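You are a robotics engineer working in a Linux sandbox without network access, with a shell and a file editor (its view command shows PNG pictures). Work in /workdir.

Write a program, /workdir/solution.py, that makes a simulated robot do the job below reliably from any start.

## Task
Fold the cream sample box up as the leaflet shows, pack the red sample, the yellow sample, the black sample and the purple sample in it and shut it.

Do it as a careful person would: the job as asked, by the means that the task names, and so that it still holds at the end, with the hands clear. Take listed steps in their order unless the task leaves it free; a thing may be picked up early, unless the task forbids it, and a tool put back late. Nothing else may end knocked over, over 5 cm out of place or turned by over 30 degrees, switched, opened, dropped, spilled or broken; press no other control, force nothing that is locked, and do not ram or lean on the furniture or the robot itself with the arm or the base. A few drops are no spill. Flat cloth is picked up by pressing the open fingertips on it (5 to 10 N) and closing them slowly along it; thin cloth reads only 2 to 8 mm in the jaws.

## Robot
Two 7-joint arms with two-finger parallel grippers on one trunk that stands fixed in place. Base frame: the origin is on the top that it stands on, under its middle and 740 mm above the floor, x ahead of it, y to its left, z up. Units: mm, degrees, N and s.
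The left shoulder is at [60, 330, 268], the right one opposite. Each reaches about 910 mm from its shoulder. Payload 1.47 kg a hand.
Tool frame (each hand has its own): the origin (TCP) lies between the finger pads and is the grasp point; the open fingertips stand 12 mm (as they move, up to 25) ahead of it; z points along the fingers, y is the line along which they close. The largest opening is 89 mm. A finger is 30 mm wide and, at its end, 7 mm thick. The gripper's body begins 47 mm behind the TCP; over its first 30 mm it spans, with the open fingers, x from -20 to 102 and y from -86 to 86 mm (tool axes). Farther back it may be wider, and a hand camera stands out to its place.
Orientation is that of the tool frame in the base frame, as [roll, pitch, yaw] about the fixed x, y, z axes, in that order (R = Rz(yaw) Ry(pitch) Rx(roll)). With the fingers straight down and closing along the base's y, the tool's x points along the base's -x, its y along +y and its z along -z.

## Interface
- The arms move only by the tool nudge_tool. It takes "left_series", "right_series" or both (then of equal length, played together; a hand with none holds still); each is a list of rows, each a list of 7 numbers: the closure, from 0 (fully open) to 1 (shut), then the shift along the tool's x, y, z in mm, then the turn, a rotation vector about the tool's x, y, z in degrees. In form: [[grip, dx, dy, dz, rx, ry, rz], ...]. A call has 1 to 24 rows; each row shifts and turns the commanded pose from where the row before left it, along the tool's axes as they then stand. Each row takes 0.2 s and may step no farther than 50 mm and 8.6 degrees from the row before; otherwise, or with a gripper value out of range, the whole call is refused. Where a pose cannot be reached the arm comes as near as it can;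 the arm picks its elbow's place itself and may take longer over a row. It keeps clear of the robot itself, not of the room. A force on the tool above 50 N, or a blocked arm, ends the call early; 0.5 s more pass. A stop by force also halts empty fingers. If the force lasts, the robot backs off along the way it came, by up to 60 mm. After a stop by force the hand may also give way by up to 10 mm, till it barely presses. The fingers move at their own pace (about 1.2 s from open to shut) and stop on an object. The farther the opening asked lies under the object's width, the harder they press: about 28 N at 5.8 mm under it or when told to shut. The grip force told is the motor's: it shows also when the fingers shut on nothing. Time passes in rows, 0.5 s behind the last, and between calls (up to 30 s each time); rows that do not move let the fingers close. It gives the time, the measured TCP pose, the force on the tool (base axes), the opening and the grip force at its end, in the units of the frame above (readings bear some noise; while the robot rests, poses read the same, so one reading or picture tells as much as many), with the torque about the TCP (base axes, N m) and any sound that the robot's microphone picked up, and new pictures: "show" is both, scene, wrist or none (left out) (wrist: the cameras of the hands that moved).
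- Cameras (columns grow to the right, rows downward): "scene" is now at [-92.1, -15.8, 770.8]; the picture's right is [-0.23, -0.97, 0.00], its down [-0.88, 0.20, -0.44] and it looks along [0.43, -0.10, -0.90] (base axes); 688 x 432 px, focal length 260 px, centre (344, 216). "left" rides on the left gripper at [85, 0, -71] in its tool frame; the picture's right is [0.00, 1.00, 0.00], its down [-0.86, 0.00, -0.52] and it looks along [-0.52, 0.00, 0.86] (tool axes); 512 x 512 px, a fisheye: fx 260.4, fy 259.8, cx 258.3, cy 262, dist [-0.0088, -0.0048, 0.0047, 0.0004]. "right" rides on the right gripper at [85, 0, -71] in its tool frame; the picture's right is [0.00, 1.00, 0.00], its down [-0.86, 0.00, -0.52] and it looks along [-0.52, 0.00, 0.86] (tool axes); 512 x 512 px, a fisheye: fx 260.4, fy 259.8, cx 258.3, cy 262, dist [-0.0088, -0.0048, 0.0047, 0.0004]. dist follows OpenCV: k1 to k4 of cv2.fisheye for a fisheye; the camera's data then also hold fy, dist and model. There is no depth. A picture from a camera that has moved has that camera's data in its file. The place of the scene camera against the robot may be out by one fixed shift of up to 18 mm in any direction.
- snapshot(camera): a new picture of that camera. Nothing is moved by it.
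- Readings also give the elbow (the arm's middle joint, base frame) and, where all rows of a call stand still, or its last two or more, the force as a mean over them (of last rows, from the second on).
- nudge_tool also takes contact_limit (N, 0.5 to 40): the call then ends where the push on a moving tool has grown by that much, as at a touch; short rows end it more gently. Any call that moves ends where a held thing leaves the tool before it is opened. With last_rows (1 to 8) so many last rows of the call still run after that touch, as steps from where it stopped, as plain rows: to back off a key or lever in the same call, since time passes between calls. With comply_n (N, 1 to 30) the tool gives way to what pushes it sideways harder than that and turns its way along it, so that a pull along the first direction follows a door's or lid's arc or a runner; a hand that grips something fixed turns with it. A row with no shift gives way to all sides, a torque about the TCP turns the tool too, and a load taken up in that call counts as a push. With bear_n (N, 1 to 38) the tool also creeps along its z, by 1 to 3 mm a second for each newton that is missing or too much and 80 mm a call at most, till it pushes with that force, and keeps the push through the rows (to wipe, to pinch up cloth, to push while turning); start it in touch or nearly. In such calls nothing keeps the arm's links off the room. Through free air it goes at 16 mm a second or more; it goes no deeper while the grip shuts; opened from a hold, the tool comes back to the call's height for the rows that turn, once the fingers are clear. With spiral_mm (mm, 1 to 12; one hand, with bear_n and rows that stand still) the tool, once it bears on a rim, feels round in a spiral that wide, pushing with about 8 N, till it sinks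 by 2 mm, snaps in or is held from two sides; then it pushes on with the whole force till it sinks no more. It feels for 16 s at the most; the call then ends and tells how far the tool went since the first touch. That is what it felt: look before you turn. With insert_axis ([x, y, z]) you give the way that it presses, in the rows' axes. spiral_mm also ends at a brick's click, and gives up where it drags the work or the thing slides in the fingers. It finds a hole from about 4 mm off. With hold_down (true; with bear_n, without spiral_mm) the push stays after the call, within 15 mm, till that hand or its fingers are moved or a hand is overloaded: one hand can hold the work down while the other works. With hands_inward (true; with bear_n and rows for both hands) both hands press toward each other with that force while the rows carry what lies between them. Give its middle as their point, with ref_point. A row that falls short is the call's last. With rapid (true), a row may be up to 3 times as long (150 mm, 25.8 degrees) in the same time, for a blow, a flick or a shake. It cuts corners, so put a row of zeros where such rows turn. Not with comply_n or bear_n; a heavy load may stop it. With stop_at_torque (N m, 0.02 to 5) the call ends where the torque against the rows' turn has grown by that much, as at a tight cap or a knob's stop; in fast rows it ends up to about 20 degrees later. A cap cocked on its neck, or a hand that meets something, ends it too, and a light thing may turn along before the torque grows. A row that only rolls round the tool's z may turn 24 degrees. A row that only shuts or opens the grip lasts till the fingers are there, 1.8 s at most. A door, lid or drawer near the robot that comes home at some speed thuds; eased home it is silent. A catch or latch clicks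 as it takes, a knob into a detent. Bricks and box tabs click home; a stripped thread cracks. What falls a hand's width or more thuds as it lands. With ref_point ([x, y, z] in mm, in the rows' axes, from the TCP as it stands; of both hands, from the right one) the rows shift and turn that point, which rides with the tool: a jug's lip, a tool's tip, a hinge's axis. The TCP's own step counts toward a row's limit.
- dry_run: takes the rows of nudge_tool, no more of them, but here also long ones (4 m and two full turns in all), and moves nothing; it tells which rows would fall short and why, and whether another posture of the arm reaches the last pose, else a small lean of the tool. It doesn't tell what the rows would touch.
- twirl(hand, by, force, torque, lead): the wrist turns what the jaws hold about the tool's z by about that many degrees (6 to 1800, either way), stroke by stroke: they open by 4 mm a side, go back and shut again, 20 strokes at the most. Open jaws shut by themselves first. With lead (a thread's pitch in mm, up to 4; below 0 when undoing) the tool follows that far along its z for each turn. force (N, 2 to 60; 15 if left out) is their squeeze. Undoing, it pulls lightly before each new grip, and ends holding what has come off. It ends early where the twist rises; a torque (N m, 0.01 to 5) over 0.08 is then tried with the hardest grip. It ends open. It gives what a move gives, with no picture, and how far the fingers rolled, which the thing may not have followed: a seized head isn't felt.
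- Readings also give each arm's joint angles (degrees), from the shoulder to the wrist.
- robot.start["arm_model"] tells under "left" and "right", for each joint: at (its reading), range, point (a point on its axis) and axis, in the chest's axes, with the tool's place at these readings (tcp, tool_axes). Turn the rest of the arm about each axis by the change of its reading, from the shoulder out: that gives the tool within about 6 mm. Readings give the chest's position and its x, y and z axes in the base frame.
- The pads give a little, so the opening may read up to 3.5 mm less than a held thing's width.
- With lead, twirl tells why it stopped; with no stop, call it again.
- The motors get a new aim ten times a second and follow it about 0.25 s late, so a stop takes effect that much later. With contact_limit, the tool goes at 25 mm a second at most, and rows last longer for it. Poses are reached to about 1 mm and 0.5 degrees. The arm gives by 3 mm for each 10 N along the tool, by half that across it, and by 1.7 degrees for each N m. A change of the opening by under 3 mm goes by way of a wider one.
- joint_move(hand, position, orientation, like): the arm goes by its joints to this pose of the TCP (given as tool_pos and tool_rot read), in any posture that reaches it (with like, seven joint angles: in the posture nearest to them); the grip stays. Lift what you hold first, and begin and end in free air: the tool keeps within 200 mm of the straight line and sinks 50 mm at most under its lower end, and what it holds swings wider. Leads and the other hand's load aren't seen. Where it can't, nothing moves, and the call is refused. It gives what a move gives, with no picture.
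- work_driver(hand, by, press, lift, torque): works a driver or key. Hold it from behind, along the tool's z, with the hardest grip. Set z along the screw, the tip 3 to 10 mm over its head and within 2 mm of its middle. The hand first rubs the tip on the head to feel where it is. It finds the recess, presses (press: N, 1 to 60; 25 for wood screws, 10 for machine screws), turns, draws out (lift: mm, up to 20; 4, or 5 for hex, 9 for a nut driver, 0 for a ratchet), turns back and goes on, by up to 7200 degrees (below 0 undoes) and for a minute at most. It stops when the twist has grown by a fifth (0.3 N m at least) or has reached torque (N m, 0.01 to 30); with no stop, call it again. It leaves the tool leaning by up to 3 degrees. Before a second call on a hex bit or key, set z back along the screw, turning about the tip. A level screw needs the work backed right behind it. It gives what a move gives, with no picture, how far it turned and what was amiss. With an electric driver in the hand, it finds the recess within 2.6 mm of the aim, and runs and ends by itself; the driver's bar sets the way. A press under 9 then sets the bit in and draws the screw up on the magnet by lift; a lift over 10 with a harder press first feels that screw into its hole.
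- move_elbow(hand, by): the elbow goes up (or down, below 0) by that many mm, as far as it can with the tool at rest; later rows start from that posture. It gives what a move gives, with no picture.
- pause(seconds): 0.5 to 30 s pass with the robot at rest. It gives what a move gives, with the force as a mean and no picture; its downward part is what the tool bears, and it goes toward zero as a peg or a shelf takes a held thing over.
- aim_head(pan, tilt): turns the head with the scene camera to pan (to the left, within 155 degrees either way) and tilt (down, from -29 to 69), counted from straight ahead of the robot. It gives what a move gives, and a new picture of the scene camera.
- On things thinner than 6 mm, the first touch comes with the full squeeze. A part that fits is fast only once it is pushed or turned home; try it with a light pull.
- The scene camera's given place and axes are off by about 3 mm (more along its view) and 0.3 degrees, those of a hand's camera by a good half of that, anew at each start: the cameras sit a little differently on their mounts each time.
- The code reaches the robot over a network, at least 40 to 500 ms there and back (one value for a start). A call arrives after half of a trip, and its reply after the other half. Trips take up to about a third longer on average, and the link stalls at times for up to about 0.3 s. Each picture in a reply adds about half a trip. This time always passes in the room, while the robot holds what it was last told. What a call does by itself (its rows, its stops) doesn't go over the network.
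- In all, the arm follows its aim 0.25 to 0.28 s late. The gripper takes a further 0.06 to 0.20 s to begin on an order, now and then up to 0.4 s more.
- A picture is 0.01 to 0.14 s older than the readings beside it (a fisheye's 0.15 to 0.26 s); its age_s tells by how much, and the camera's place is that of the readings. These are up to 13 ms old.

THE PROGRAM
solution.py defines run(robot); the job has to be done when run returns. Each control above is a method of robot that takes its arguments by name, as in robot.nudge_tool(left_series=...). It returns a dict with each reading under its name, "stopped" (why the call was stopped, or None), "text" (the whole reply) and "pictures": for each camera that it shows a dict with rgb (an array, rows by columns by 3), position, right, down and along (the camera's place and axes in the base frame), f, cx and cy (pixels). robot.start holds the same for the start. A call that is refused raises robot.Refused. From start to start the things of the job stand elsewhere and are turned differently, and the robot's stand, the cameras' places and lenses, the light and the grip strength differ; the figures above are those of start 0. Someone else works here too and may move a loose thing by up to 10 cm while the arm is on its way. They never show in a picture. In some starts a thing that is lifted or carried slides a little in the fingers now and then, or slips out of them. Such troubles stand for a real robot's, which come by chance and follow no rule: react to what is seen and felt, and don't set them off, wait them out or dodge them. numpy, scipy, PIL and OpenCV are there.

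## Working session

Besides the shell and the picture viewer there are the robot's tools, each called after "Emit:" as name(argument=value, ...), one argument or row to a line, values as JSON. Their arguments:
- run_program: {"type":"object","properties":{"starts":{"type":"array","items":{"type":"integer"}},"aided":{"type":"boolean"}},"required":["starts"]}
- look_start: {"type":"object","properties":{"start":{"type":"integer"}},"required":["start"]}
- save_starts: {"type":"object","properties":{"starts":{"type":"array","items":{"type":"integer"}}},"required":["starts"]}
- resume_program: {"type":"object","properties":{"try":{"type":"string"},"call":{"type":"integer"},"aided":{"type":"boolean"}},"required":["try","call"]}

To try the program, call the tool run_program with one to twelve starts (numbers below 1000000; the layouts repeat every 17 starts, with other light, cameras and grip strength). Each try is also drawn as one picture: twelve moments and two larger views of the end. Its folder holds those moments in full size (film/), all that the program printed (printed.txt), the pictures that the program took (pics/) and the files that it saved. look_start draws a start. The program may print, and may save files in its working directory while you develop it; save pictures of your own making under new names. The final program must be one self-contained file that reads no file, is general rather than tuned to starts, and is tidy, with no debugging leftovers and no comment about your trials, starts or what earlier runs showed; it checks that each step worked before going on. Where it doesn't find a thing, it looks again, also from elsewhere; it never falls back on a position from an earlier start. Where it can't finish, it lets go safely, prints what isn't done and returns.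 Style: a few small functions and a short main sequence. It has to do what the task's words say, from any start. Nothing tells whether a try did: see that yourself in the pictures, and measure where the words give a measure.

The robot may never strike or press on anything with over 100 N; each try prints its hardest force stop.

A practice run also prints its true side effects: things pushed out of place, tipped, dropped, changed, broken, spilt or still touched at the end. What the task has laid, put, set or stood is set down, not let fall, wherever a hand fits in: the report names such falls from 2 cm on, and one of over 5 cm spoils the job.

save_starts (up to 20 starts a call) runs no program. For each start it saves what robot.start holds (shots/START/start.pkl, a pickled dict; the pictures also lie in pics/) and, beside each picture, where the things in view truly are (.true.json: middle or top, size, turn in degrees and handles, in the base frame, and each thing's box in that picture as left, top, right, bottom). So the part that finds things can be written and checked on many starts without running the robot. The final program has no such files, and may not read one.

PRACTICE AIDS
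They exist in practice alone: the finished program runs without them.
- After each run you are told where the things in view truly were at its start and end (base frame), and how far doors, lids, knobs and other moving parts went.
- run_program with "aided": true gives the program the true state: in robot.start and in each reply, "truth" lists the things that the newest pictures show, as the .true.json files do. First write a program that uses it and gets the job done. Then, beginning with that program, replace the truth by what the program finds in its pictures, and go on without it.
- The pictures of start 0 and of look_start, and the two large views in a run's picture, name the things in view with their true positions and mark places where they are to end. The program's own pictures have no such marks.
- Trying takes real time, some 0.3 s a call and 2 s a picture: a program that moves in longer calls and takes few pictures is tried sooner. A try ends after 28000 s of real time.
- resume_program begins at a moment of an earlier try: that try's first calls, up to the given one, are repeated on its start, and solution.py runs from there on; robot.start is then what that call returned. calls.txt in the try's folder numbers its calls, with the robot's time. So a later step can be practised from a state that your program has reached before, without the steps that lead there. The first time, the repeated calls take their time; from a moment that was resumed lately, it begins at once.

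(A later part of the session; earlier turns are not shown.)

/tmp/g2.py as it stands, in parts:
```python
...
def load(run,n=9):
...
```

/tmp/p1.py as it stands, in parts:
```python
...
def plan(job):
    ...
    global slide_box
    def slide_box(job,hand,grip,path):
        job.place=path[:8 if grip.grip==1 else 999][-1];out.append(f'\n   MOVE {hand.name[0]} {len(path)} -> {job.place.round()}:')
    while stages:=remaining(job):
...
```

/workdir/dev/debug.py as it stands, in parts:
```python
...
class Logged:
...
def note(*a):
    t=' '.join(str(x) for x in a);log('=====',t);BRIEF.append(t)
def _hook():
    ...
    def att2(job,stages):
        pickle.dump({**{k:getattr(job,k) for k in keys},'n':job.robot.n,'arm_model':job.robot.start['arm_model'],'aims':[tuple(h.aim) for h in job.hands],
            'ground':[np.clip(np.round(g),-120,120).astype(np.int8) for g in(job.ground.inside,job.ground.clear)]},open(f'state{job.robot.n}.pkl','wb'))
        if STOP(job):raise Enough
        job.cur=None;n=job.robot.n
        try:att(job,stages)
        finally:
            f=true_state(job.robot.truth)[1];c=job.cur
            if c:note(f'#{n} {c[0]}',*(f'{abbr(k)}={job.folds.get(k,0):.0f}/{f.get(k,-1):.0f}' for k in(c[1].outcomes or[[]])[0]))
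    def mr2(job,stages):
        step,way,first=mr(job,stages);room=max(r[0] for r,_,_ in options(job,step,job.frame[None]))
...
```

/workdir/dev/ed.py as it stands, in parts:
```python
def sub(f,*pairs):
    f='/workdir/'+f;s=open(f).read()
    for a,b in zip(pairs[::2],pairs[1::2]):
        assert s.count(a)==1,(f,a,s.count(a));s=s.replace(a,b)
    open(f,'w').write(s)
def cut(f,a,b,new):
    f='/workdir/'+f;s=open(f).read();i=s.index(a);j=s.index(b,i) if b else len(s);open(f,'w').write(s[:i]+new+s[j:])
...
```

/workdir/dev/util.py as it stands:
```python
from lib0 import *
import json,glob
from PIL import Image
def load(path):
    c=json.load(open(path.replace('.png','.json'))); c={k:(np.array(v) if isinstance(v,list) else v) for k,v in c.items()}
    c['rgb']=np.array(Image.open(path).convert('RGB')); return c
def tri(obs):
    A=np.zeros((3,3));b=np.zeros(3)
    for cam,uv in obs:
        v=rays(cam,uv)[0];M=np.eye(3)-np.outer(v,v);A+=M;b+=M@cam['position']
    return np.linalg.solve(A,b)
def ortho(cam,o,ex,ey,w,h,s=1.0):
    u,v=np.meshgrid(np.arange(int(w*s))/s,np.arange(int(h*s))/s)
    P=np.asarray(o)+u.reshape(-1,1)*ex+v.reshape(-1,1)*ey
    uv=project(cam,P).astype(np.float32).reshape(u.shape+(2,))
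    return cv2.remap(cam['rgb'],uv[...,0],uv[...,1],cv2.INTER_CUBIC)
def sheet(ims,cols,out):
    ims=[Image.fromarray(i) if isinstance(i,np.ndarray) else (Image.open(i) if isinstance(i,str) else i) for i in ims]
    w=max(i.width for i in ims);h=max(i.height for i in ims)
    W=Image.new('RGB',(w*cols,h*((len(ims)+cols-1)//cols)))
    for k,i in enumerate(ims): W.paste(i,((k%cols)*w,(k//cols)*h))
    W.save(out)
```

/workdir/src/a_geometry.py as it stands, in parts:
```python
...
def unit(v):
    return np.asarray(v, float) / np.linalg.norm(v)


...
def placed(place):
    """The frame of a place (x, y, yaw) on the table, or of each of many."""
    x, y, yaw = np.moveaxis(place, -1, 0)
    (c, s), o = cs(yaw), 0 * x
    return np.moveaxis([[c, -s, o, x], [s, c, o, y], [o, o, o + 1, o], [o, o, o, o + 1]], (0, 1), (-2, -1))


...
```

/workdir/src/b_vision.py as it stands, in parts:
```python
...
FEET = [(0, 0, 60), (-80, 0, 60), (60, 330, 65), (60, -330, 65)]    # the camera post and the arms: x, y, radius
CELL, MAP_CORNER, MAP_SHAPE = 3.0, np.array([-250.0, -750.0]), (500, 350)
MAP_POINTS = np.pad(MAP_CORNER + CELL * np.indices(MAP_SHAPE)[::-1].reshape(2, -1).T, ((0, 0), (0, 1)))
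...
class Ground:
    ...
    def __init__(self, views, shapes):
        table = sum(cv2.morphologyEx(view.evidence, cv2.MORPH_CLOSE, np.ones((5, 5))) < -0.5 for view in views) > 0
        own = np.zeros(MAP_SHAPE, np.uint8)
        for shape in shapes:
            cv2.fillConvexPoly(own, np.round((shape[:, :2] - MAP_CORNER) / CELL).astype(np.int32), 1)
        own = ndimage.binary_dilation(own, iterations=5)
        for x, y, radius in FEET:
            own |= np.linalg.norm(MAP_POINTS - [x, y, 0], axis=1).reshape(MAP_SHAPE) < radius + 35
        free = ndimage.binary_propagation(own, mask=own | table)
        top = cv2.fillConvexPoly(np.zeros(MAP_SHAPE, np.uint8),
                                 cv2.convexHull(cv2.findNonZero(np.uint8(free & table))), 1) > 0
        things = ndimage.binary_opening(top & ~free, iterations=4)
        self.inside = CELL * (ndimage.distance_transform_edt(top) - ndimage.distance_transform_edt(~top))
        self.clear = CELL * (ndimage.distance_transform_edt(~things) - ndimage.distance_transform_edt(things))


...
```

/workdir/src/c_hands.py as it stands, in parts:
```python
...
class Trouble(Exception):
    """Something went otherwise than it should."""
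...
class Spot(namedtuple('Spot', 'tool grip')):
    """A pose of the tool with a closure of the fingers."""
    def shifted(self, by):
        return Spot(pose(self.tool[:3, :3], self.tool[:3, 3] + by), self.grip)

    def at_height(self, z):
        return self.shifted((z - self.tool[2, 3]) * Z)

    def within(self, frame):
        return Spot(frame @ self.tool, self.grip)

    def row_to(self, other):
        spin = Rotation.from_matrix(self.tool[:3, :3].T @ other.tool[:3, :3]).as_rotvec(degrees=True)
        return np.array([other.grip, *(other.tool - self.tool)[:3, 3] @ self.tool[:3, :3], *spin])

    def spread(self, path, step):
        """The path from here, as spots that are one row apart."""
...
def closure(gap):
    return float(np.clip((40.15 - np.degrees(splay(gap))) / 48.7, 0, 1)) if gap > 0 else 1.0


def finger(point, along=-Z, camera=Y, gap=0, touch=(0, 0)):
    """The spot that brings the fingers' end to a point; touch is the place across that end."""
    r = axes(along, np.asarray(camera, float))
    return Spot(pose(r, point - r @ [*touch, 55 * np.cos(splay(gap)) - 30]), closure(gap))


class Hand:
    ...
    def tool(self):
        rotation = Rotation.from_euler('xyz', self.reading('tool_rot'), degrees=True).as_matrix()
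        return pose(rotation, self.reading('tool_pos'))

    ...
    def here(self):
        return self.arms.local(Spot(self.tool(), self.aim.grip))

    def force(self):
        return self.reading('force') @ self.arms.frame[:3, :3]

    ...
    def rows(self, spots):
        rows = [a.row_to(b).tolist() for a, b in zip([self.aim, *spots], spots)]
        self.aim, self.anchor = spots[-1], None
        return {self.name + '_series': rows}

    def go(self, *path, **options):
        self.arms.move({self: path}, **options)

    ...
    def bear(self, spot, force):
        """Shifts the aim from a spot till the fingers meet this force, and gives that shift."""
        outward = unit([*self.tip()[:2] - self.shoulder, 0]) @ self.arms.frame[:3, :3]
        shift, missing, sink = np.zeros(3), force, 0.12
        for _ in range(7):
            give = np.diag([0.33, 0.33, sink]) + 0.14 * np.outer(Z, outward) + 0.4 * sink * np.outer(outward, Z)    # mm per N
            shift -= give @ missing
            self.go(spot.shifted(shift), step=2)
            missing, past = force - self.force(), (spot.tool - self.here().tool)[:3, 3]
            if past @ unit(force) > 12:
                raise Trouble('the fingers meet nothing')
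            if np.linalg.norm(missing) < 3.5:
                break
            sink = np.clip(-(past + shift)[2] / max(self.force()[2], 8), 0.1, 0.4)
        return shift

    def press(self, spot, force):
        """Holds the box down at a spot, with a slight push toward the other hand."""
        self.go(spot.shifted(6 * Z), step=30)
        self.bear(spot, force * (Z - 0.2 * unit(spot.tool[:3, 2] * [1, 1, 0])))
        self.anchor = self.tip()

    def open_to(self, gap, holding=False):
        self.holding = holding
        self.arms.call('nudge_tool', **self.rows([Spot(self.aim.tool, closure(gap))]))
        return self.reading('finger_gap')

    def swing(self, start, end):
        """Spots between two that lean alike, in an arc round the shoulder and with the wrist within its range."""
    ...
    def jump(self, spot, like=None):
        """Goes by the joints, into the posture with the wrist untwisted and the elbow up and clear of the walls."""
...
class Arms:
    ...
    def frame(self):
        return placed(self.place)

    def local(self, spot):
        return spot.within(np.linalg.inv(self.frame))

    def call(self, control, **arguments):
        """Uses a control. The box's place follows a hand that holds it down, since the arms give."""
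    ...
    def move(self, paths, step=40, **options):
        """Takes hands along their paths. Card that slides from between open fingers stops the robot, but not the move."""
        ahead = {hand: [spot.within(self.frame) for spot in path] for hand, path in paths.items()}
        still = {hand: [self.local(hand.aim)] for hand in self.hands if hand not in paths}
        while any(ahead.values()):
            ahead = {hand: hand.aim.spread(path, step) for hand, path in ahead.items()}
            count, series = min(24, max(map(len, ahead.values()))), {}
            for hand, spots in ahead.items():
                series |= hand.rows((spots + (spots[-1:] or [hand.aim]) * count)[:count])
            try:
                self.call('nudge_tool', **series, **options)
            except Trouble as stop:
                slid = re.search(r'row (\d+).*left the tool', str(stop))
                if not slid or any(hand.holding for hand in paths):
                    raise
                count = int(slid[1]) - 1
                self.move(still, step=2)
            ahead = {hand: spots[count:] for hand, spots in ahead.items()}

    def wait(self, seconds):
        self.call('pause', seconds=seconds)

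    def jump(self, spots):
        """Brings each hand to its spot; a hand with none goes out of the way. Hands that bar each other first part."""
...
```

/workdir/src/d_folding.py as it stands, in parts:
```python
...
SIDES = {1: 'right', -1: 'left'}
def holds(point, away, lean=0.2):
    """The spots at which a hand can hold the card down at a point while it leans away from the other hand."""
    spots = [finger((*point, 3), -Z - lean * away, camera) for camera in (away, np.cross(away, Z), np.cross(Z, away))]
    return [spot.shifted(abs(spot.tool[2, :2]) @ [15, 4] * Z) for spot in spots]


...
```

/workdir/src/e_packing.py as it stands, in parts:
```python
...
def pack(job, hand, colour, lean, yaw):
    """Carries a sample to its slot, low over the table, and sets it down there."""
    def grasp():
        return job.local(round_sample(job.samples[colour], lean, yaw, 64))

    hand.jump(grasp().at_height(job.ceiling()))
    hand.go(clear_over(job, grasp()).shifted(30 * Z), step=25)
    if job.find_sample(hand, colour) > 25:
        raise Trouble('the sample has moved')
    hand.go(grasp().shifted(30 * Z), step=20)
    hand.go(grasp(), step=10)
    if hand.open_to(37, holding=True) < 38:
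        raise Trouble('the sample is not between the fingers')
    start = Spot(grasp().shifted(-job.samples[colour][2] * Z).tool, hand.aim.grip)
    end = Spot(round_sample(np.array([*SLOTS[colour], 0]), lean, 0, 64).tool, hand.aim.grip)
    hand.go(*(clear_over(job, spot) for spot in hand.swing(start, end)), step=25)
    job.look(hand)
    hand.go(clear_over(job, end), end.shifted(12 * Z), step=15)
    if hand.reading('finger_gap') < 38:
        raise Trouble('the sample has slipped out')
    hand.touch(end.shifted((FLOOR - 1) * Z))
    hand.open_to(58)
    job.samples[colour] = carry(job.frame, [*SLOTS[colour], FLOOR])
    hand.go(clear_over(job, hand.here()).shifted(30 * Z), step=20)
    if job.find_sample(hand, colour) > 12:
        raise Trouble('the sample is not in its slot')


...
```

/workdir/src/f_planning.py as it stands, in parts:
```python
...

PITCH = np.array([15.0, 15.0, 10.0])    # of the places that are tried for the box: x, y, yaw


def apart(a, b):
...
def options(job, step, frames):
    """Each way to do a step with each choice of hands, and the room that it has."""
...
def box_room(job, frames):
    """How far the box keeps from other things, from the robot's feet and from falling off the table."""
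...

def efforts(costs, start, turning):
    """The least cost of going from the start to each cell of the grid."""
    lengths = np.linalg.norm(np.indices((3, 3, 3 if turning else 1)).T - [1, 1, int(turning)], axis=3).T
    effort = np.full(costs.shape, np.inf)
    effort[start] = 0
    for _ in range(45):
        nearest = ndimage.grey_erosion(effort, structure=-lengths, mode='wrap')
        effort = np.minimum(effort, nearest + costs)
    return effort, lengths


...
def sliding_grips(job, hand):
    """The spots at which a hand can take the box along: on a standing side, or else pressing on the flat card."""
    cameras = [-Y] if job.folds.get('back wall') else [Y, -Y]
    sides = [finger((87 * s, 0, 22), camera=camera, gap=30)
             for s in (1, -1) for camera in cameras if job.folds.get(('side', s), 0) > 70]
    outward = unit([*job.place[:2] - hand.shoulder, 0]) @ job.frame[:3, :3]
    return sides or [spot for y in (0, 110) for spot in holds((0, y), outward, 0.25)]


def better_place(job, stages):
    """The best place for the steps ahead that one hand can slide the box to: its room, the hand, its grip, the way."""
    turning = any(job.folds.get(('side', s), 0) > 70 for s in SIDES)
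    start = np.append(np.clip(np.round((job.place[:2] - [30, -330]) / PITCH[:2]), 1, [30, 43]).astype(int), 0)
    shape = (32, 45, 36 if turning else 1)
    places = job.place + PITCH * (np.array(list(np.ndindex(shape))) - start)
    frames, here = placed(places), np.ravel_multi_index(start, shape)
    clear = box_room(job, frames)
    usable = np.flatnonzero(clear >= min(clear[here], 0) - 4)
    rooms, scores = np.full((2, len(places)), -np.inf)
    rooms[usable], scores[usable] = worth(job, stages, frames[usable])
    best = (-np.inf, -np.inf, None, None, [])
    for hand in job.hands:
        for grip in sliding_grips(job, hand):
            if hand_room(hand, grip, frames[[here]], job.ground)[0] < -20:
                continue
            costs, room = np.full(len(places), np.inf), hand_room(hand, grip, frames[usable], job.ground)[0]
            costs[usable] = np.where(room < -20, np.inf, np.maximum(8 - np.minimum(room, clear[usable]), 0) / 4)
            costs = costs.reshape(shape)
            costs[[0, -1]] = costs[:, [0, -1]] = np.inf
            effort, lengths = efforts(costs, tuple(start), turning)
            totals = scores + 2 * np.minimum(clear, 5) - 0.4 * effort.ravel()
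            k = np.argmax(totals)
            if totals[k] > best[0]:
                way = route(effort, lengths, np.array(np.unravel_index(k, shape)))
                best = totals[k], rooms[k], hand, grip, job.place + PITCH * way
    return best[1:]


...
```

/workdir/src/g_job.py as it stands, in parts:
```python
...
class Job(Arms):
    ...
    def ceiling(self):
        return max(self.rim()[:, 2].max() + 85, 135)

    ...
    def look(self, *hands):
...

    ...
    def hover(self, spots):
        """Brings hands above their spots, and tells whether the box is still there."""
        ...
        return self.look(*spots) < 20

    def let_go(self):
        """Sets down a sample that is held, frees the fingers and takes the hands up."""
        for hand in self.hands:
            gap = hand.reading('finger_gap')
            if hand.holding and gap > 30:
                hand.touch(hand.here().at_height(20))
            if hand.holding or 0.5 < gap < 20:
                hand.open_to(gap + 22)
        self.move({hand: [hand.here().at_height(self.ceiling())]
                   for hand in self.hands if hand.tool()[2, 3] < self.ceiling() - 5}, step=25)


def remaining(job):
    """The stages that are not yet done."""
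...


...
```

View /tmp/g1.png

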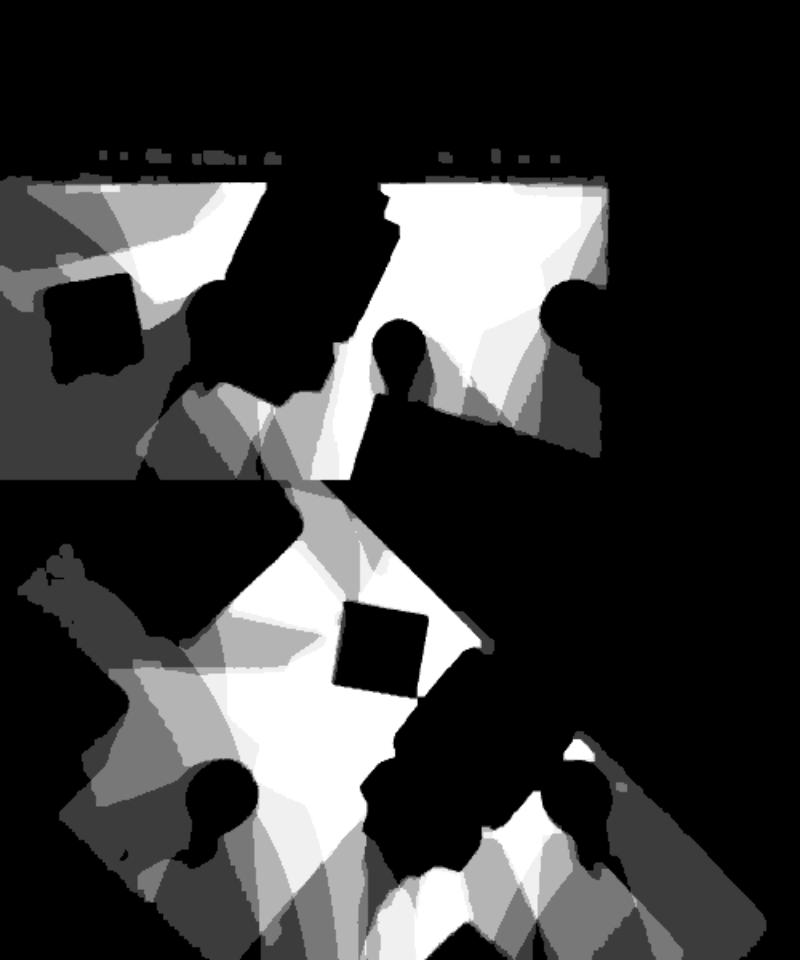

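```bash
cd /workdir; cp -r src /tmp/src084; cat > /tmp/e.py <<'E'
import sys;sys.path.insert(0,'dev');from ed import *
sub(B,"""        for x, y, radius in FEET:
            own |= np.linalg.norm(MAP_POINTS - [x, y, 0], axis=1).reshape(MAP_SHAPE) < radius + 35
""","""        for x, y, radius in FEET:
            for middle in ([x, y, 0], [x - 80, 1.15 * y, 0]):    # a foot, and the table that it hides
                own |= np.linalg.norm(MAP_POINTS - middle, axis=1).reshape(MAP_SHAPE) < radius + 35
""","""        top = cv2.fillConvexPoly(np.zeros(MAP_SHAPE, np.uint8),
                                 cv2.convexHull(cv2.findNonZero(np.uint8(free & table))), 1) > 0
""","""        seen = cv2.findNonZero(np.uint8(ndimage.binary_opening(free & table, iterations=5)))
        top = cv2.fillConvexPoly(np.zeros(MAP_SHAPE, np.uint8), cv2.convexHull(seen), 1) > 0
""")
cut(C,"        shift, missing, sink = np.zeros(3)","    def press(","""        shift, missing, sink, gain = np.zeros(3), force, 0.12, 1
        for tries in range(9):
            give = np.diag([0.33, 0.33, sink]) + 0.14 * np.outer(Z, outward) + 0.4 * sink * np.outer(outward, Z)    # mm per N
            step = gain * give @ missing
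            shift -= step / max(1, step[2] / 3.2)
            self.go(spot.shifted(shift), step=2)
            before, missing, past = missing, force - self.force(), (spot.tool - self.here().tool)[:3, 3]
            if past @ unit(force) > 12:
                raise Trouble('the fingers meet nothing')
            if np.linalg.norm(missing) < 3 + tries / 3:
                break
            if missing @ before < -0.3 * before @ before:
                gain /= 2
            sink = np.clip(-(past + shift)[2] / max(self.force()[2], 8), 0.1, 0.4)
        return shift

""")
sub(C,"""        self.holding = holding
        self.arms.call('nudge_tool', **self.rows([Spot(self.aim.tool, closure(gap))]))
        return""","""        self.holding = False
        self.go(self.arms.local(Spot(self.aim.tool, closure(gap))))
        self.holding = holding
        return""",
"""        while any(ahead.values()):
""","""        for _ in range(8):
""","""            ahead = {hand: spots[count:] for hand, spots in ahead.items()}
""","""            ahead = {hand: spots[count:] for hand, spots in ahead.items()}
            if not any(ahead.values()):
                return
        raise Trouble('the arm cannot follow its path')
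""")
sub(G,"""        self.move({hand: [hand.here().at_height(self.ceiling())]
                   for hand in self.hands if hand.tool()[2, 3] < self.ceiling() - 5}, step=25)
""","""        low = [hand for hand in self.hands if hand.tool()[2, 3] < self.ceiling() - 5]
        self.move({hand: [hand.here().at_height(self.ceiling())] for hand in low}, step=25)
""")
sub(C,"""        for _ in range(8):
            ahead = {hand: hand.aim""","""        for _ in range(9):
            if not any(ahead.values()):
                return
            ahead = {hand: hand.aim""","""            if not any(ahead.values()):
                return
        raise Trouble('the arm cannot""","""        raise Trouble('the arm cannot""")
E
python3 /tmp/e.py; cat dev/ed.py; sed -n '/def move/,/def wait/p' src/c_hands.py
cat > /tmp/g3.py <<'E'
exec(open('/tmp/g2.py').read().split("if __name__")[0])
exec(open('/tmp/p1.py').read().split("if __name__")[0].split('\n',4)[4])
for run in ('084_start2','084_start9'):
    job,VV=load(run)
    if run[-1]=='9':
        st=remaining(job)
        for yaw in range(-180,180,15):
            P=np.array([(x,y,yaw) for x in range(30,500,10) for y in range(-330,330,10)],float);fr=placed(P)
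            c=box_room(job,fr);ok=c>-4
            if ok.any():
                r=np.max([room for s in st[0] for room,*_ in options(job,s,fr[ok])],axis=0);print(yaw,P[ok][r.argmax()],r.max().round())
    print(run,*plan(job))
E
python3 /tmp/g3.py
```

```text
def sub(f,*pairs):
    f='/workdir/'+f;s=open(f).read()
    for a,b in zip(pairs[::2],pairs[1::2]):
        assert s.count(a)==1,(f,a,s.count(a));s=s.replace(a,b)
    open(f,'w').write(s)
def cut(f,a,b,new):
    f='/workdir/'+f;s=open(f).read();i=s.index(a);j=s.index(b,i) if b else len(s);open(f,'w').write(s[:i]+new+s[j:])
A,B,C,D,E,F,G='src/a_geometry.py src/b_vision.py src/c_hands.py src/d_folding.py src/e_packing.py src/f_planning.py src/g_job.py'.split()
    def move(self, paths, step=40, **options):
        """Takes hands along their paths. Card that slides from between open fingers stops the robot, but not the move."""
        ahead = {hand: [spot.within(self.frame) for spot in path] for hand, path in paths.items()}
        still = {hand: [self.local(hand.aim)] for hand in self.hands if hand not in paths}
        for _ in range(9):
            if not any(ahead.values()):
                return
            ahead = {hand: hand.aim.spread(path, step) for hand, path in ahead.items()}
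            count, series = min(24, max(map(len, ahead.values()))), {}
            for hand, spots in ahead.items():
                series |= hand.rows((spots + (spots[-1:] or [hand.aim]) * count)[:count])
            try:
                self.call('nudge_tool', **series, **options)
            except Trouble as stop:
                slid = re.search(r'row (\d+).*left the tool', str(stop))
                if not slid or any(hand.holding for hand in paths):
                    raise
                count = int(slid[1]) - 1
                self.move(still, step=2)
            ahead = {hand: spots[count:] for hand, spots in ahead.items()}
        raise Trouble('the arm cannot follow its path')

    def wait(self, seconds):
084_start2 
   MOVE l 9 -> [212.  43.  64.]: rs:l10  
   MOVE l 3 -> [257.  13.  94.]: ls:r25  rfe:l24  lfe:r19  
   MOVE l 10 -> [272.  28.  -6.]: fw:r17  rbe:l50  
   MOVE l 17 -> [ 227.   43. -166.]: lbe:r23  
   MOVE r 9 -> [ 137.  178. -146.]: rlw:r21  
   MOVE r 1 -> [ 137.  178. -156.]: lf:r9  
   MOVE r 9 -> [ 272.  163. -216.]: llw:r3  
   MOVE l 13 -> [212.  -2. -86.]: bw:l5  rs:l62 red sample ys:l56 yellow sample bs:l59 black sample ps:l67 purple sample 
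   MOVE l 14 -> [272. -62.  54.]: l:l-1 
-180 [  30. -100. -180.] -8.0
-165 [  30.  120. -165.] -8.0
-150 [ 100.  -50. -150.] -19.0
-135 [  60.  -50. -135.] -31.0
-120 [  30.  -50. -120.] -50.0
-105 [  50. -150. -105.] -85.0
-90 [ 210. -180.  -90.] -95.0
-75 [ 140. -230.  -75.] -80.0
-60 [ 70. 140. -60.] -65.0
-45 [ 40.  60. -45.] -34.0
-30 [ 60.  60. -30.] -21.0
-15 [  30. -120.  -15.] -8.0
0 [  30. -100.    0.] -8.0
15 [ 30. 120.  15.] -8.0
30 [ 60. 140.  30.] -15.0
45 [240. 300.  45.] -27.0
60 [ 70. -30.  60.] -33.0
75 [ 50. -30.  75.] -44.0
90 [ 270. -190.   90.] -40.0
105 [ 80. -40. 105.] -51.0
120 [ 230. -210.  120.] -35.0
135 [ 230. -220.  135.] -15.0
150 [  60. -140.  150.] -15.0
165 [  30. -120.  165.] -8.0
084_start9 
   MOVE r 5 -> [  89. -126.   51.]: the hands have no room for the right side 
   MOVE l 6 -> [  44. -111.   -9.]: ls:r-12  
   MOVE l 15 -> [ 239. -201.  111.]: lfe:r29  
   MOVE l 14 -> [  44. -156.  201.]: rfe:r-14  
   MOVE l 10 -> [ 194. -111.  221.]: fw:r-22  
   MOVE l 7 -> [ 254. -141.  171.]: lbe:r24  
   MOVE l 7 -> [ 254. -156.  101.]: 
   MOVE r 29 -> [269. 204.  21.]: rbe:l20  
   MOVE r 11 -> [164. 129. -39.]: lf:l-11  
   MOVE l 4 -> [179. 189. -69.]: 
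   MOVE r 1 -> [164. 204. -79.]: llw:l6  
   MOVE l 1 -> [164. 189. -69.]: rlw:r-9  
   MOVE r 5 -> [164. 174. -19.]: the hands have no room for the back wall 
   MOVE l 7 -> [269. 219.  11.]: rs:r21 red sample ys:l51 yellow sample bs:l49 black sample ps:l64 purple sample 
   MOVE l 6 -> [314. 234. -49.]: l:l16 
```

```bash
cd /workdir; cat > /tmp/e.py <<'E'
import sys;sys.path.insert(0,'dev');from ed import *
sub(F,'''def efforts(costs, start, turning):
    """The least cost of going from the start to each cell of the grid."""
    lengths = np.linalg.norm(np.indices((3, 3, 3 if turning else 1)).T - [1, 1, int(turning)], axis=3).T
''','''def efforts(costs, start):
    """The least cost of going from the start to each cell of the grid."""
    lengths = np.linalg.norm(np.indices((3, 3, 3)) - 1, axis=0)
''',
'''    outward = unit([*job.place[:2] - hand.shoulder, 0]) @ job.frame[:3, :3]
    return sides or [spot for y in (0, 110) for spot in holds((0, y), outward, 0.25)]
''','''    outward = unit([*job.place[:2] - hand.shoulder, 0]) @ job.frame[:3, :3]
    return sides or [finger((0, y, 7), -Z - 0.25 * outward, outward, FLAT_GAP) for y in (0, 110)]
''',
'''    turning = any(job.folds.get(('side', s), 0) > 70 for s in SIDES)
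''','',
"    shape = (32, 45, 36 if turning else 1)\n","    shape = (32, 45, 36)\n",
"efforts(costs, tuple(start), turning)","efforts(costs, tuple(start))",
"PITCH = np.array([15.0, 15.0, 10.0])    # of the places that are tried for the box: x, y, yaw\n",
"PITCH = np.array([15.0, 15.0, 10.0])    # of the places that are tried for the box: x, y, yaw\nFLAT_GAP = 56    # between the fingers that press on flat card\n")
cut(F,"def slide_box",None,'''def drag(hand, spots):
    """Takes flat card along by pressing on it. Each pull begins slowly, or the fingers dig in."""
    for k in range(0, len(spots), 3):
        steps = hand.here().spread(spots[k:k + 3], 1)
        hand.go(hand.here(), hand.here(), *steps[:7], *steps[10::4], steps[-1], bear_n=8, contact_limit=25)


def slide_box(job, hand, grip, path):
    """Takes the box along a path of places. Flat card lags behind the fingers, so it goes a short way at a time."""
    if not job.hover({hand: grip}):
        return
    flat = grip.grip == closure(FLAT_GAP)
    path = ndimage.uniform_filter1d(np.vstack([job.place, path, path[-1]]), 3, axis=0, mode='nearest')[1:10 if flat else None]
    spots = [job.local(grip.within(frame)) for frame in placed(path + 0.2 * flat * (path - job.place))]
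    hand.go(grip.shifted(30 * Z))
    hand.go(grip, step=8)
    if flat:
        with suppress(Trouble):
            drag(hand, spots)
    elif hand.open_to(0, holding=True) > 0.5:
        hand.go(*(Spot(spot.shifted(1.5 * Z).tool, 1.0) for spot in spots), step=15)
    else:
        raise Trouble('the side is not between the fingers')
    job.place = path[np.argmin([np.linalg.norm(hand.here().row_to(spot)[1:]) for spot in spots])]
    job.let_go()
    job.look(hand)
''')
# front wall: a latch that has clicked counts, whatever happened after
sub(D,"""    finally:
        holder.go(holder.here().shifted(-75 * holder.here().tool[:3, 2]), step=15)
        worker.open_to(80)
""","""    finally:
        holder.go(holder.here().shifted(-75 * holder.here().tool[:3, 2]), step=15)
        worker.open_to(80)
""")
sub(E,"""    hand.jump(grasp().at_height(job.ceiling()))
""","""    try:
        hand.jump(grasp().at_height(job.ceiling()))
    except job.robot.Refused:
        hand.go(*hand.swing(hand.here(), grasp()))
""")
E
python3 /tmp/e.py
cat >> dev/debug.py <<'E'
_call=Logged.__getattr__
def _capped(s,name):
    if s.time>1700 or s.n>1300:raise Enough
    return _call(s,name)
Logged.__getattr__=_capped
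E
sed -i 's/path\[:8 if grip.grip==1 else 999\]/path[:9 if grip.grip<0.5 else 999]/' /tmp/p1.py
python3 -c "
exec(open('/workdir/dev/off.py').read());print(closure(56),closure(30))"
sed -i "s/if run\[-1\]=='9':/if 0:/" /tmp/g3.py; time python3 /tmp/g3.py
cat > dev/t1.py <<'E'
STOP=lambda job:job.robot.time>300 or sum('Setback' in b for b in BRIEF)>=2
_mr=make_room
def make_room(job,stages):
    r=_mr(job,stages);note(job.cur[0],job.place.round());raise Enough
E
dev/mk
```

```text
0.38657728411708564 0.6742911308774757
084_start2 
   MOVE l 12 -> [227.  28.  64.]: rs:l2  
   MOVE l 3 -> [257.  13.  94.]: ls:r25  rfe:l24  lfe:r19  
   MOVE l 10 -> [272.  28.  -6.]: fw:r17  rbe:l50  
   MOVE l 17 -> [ 227.   43. -166.]: lbe:r23  
   MOVE r 9 -> [ 137.  178. -146.]: rlw:r21  
   MOVE r 1 -> [ 137.  178. -156.]: lf:r9  
   MOVE r 9 -> [ 272.  163. -216.]: llw:r3  
   MOVE l 13 -> [212.  -2. -86.]: bw:l5  rs:l62 red sample ys:l56 yellow sample bs:l59 black sample ps:l67 purple sample 
   MOVE l 14 -> [272. -62.  54.]: l:l-1 
084_start9 
   MOVE l 13 -> [ 104. -156.  141.]: 
   MOVE r 1 -> [  89. -141.  151.]: ls:l-15  
   MOVE l 3 -> [  44. -126.  161.]: rs:r-14  
   MOVE l 13 -> [ 239. -201.  111.]: lfe:r29  
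   MOVE l 14 -> [  44. -156.  201.]: rfe:r-14  
   MOVE l 10 -> [ 194. -111.  221.]: fw:r-22  
   MOVE l 7 -> [ 254. -141.  171.]: lbe:r24  
   MOVE l 7 -> [ 254. -156.  101.]: 
   MOVE r 29 -> [269. 204.  21.]: rbe:l20  
   MOVE r 11 -> [164. 129. -39.]: lf:l-11  
   MOVE l 4 -> [179. 189. -69.]: 
   MOVE r 1 -> [164. 204. -79.]: llw:l6  
   MOVE l 1 -> [164. 189. -69.]: rlw:r-9  
   MOVE r 5 -> [164. 174. -19.]: the hands have no room for the back wall 
   MOVE l 7 -> [269. 219.  11.]: rs:r21 red sample ys:l51 yellow sample bs:l49 black sample ps:l64 purple sample 
   MOVE l 6 -> [314. 234. -49.]: l:l16 
68837 solution.py
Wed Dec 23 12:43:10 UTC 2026
real	0m43.664s
user	0m39.970s
sys	0m4.402s
```

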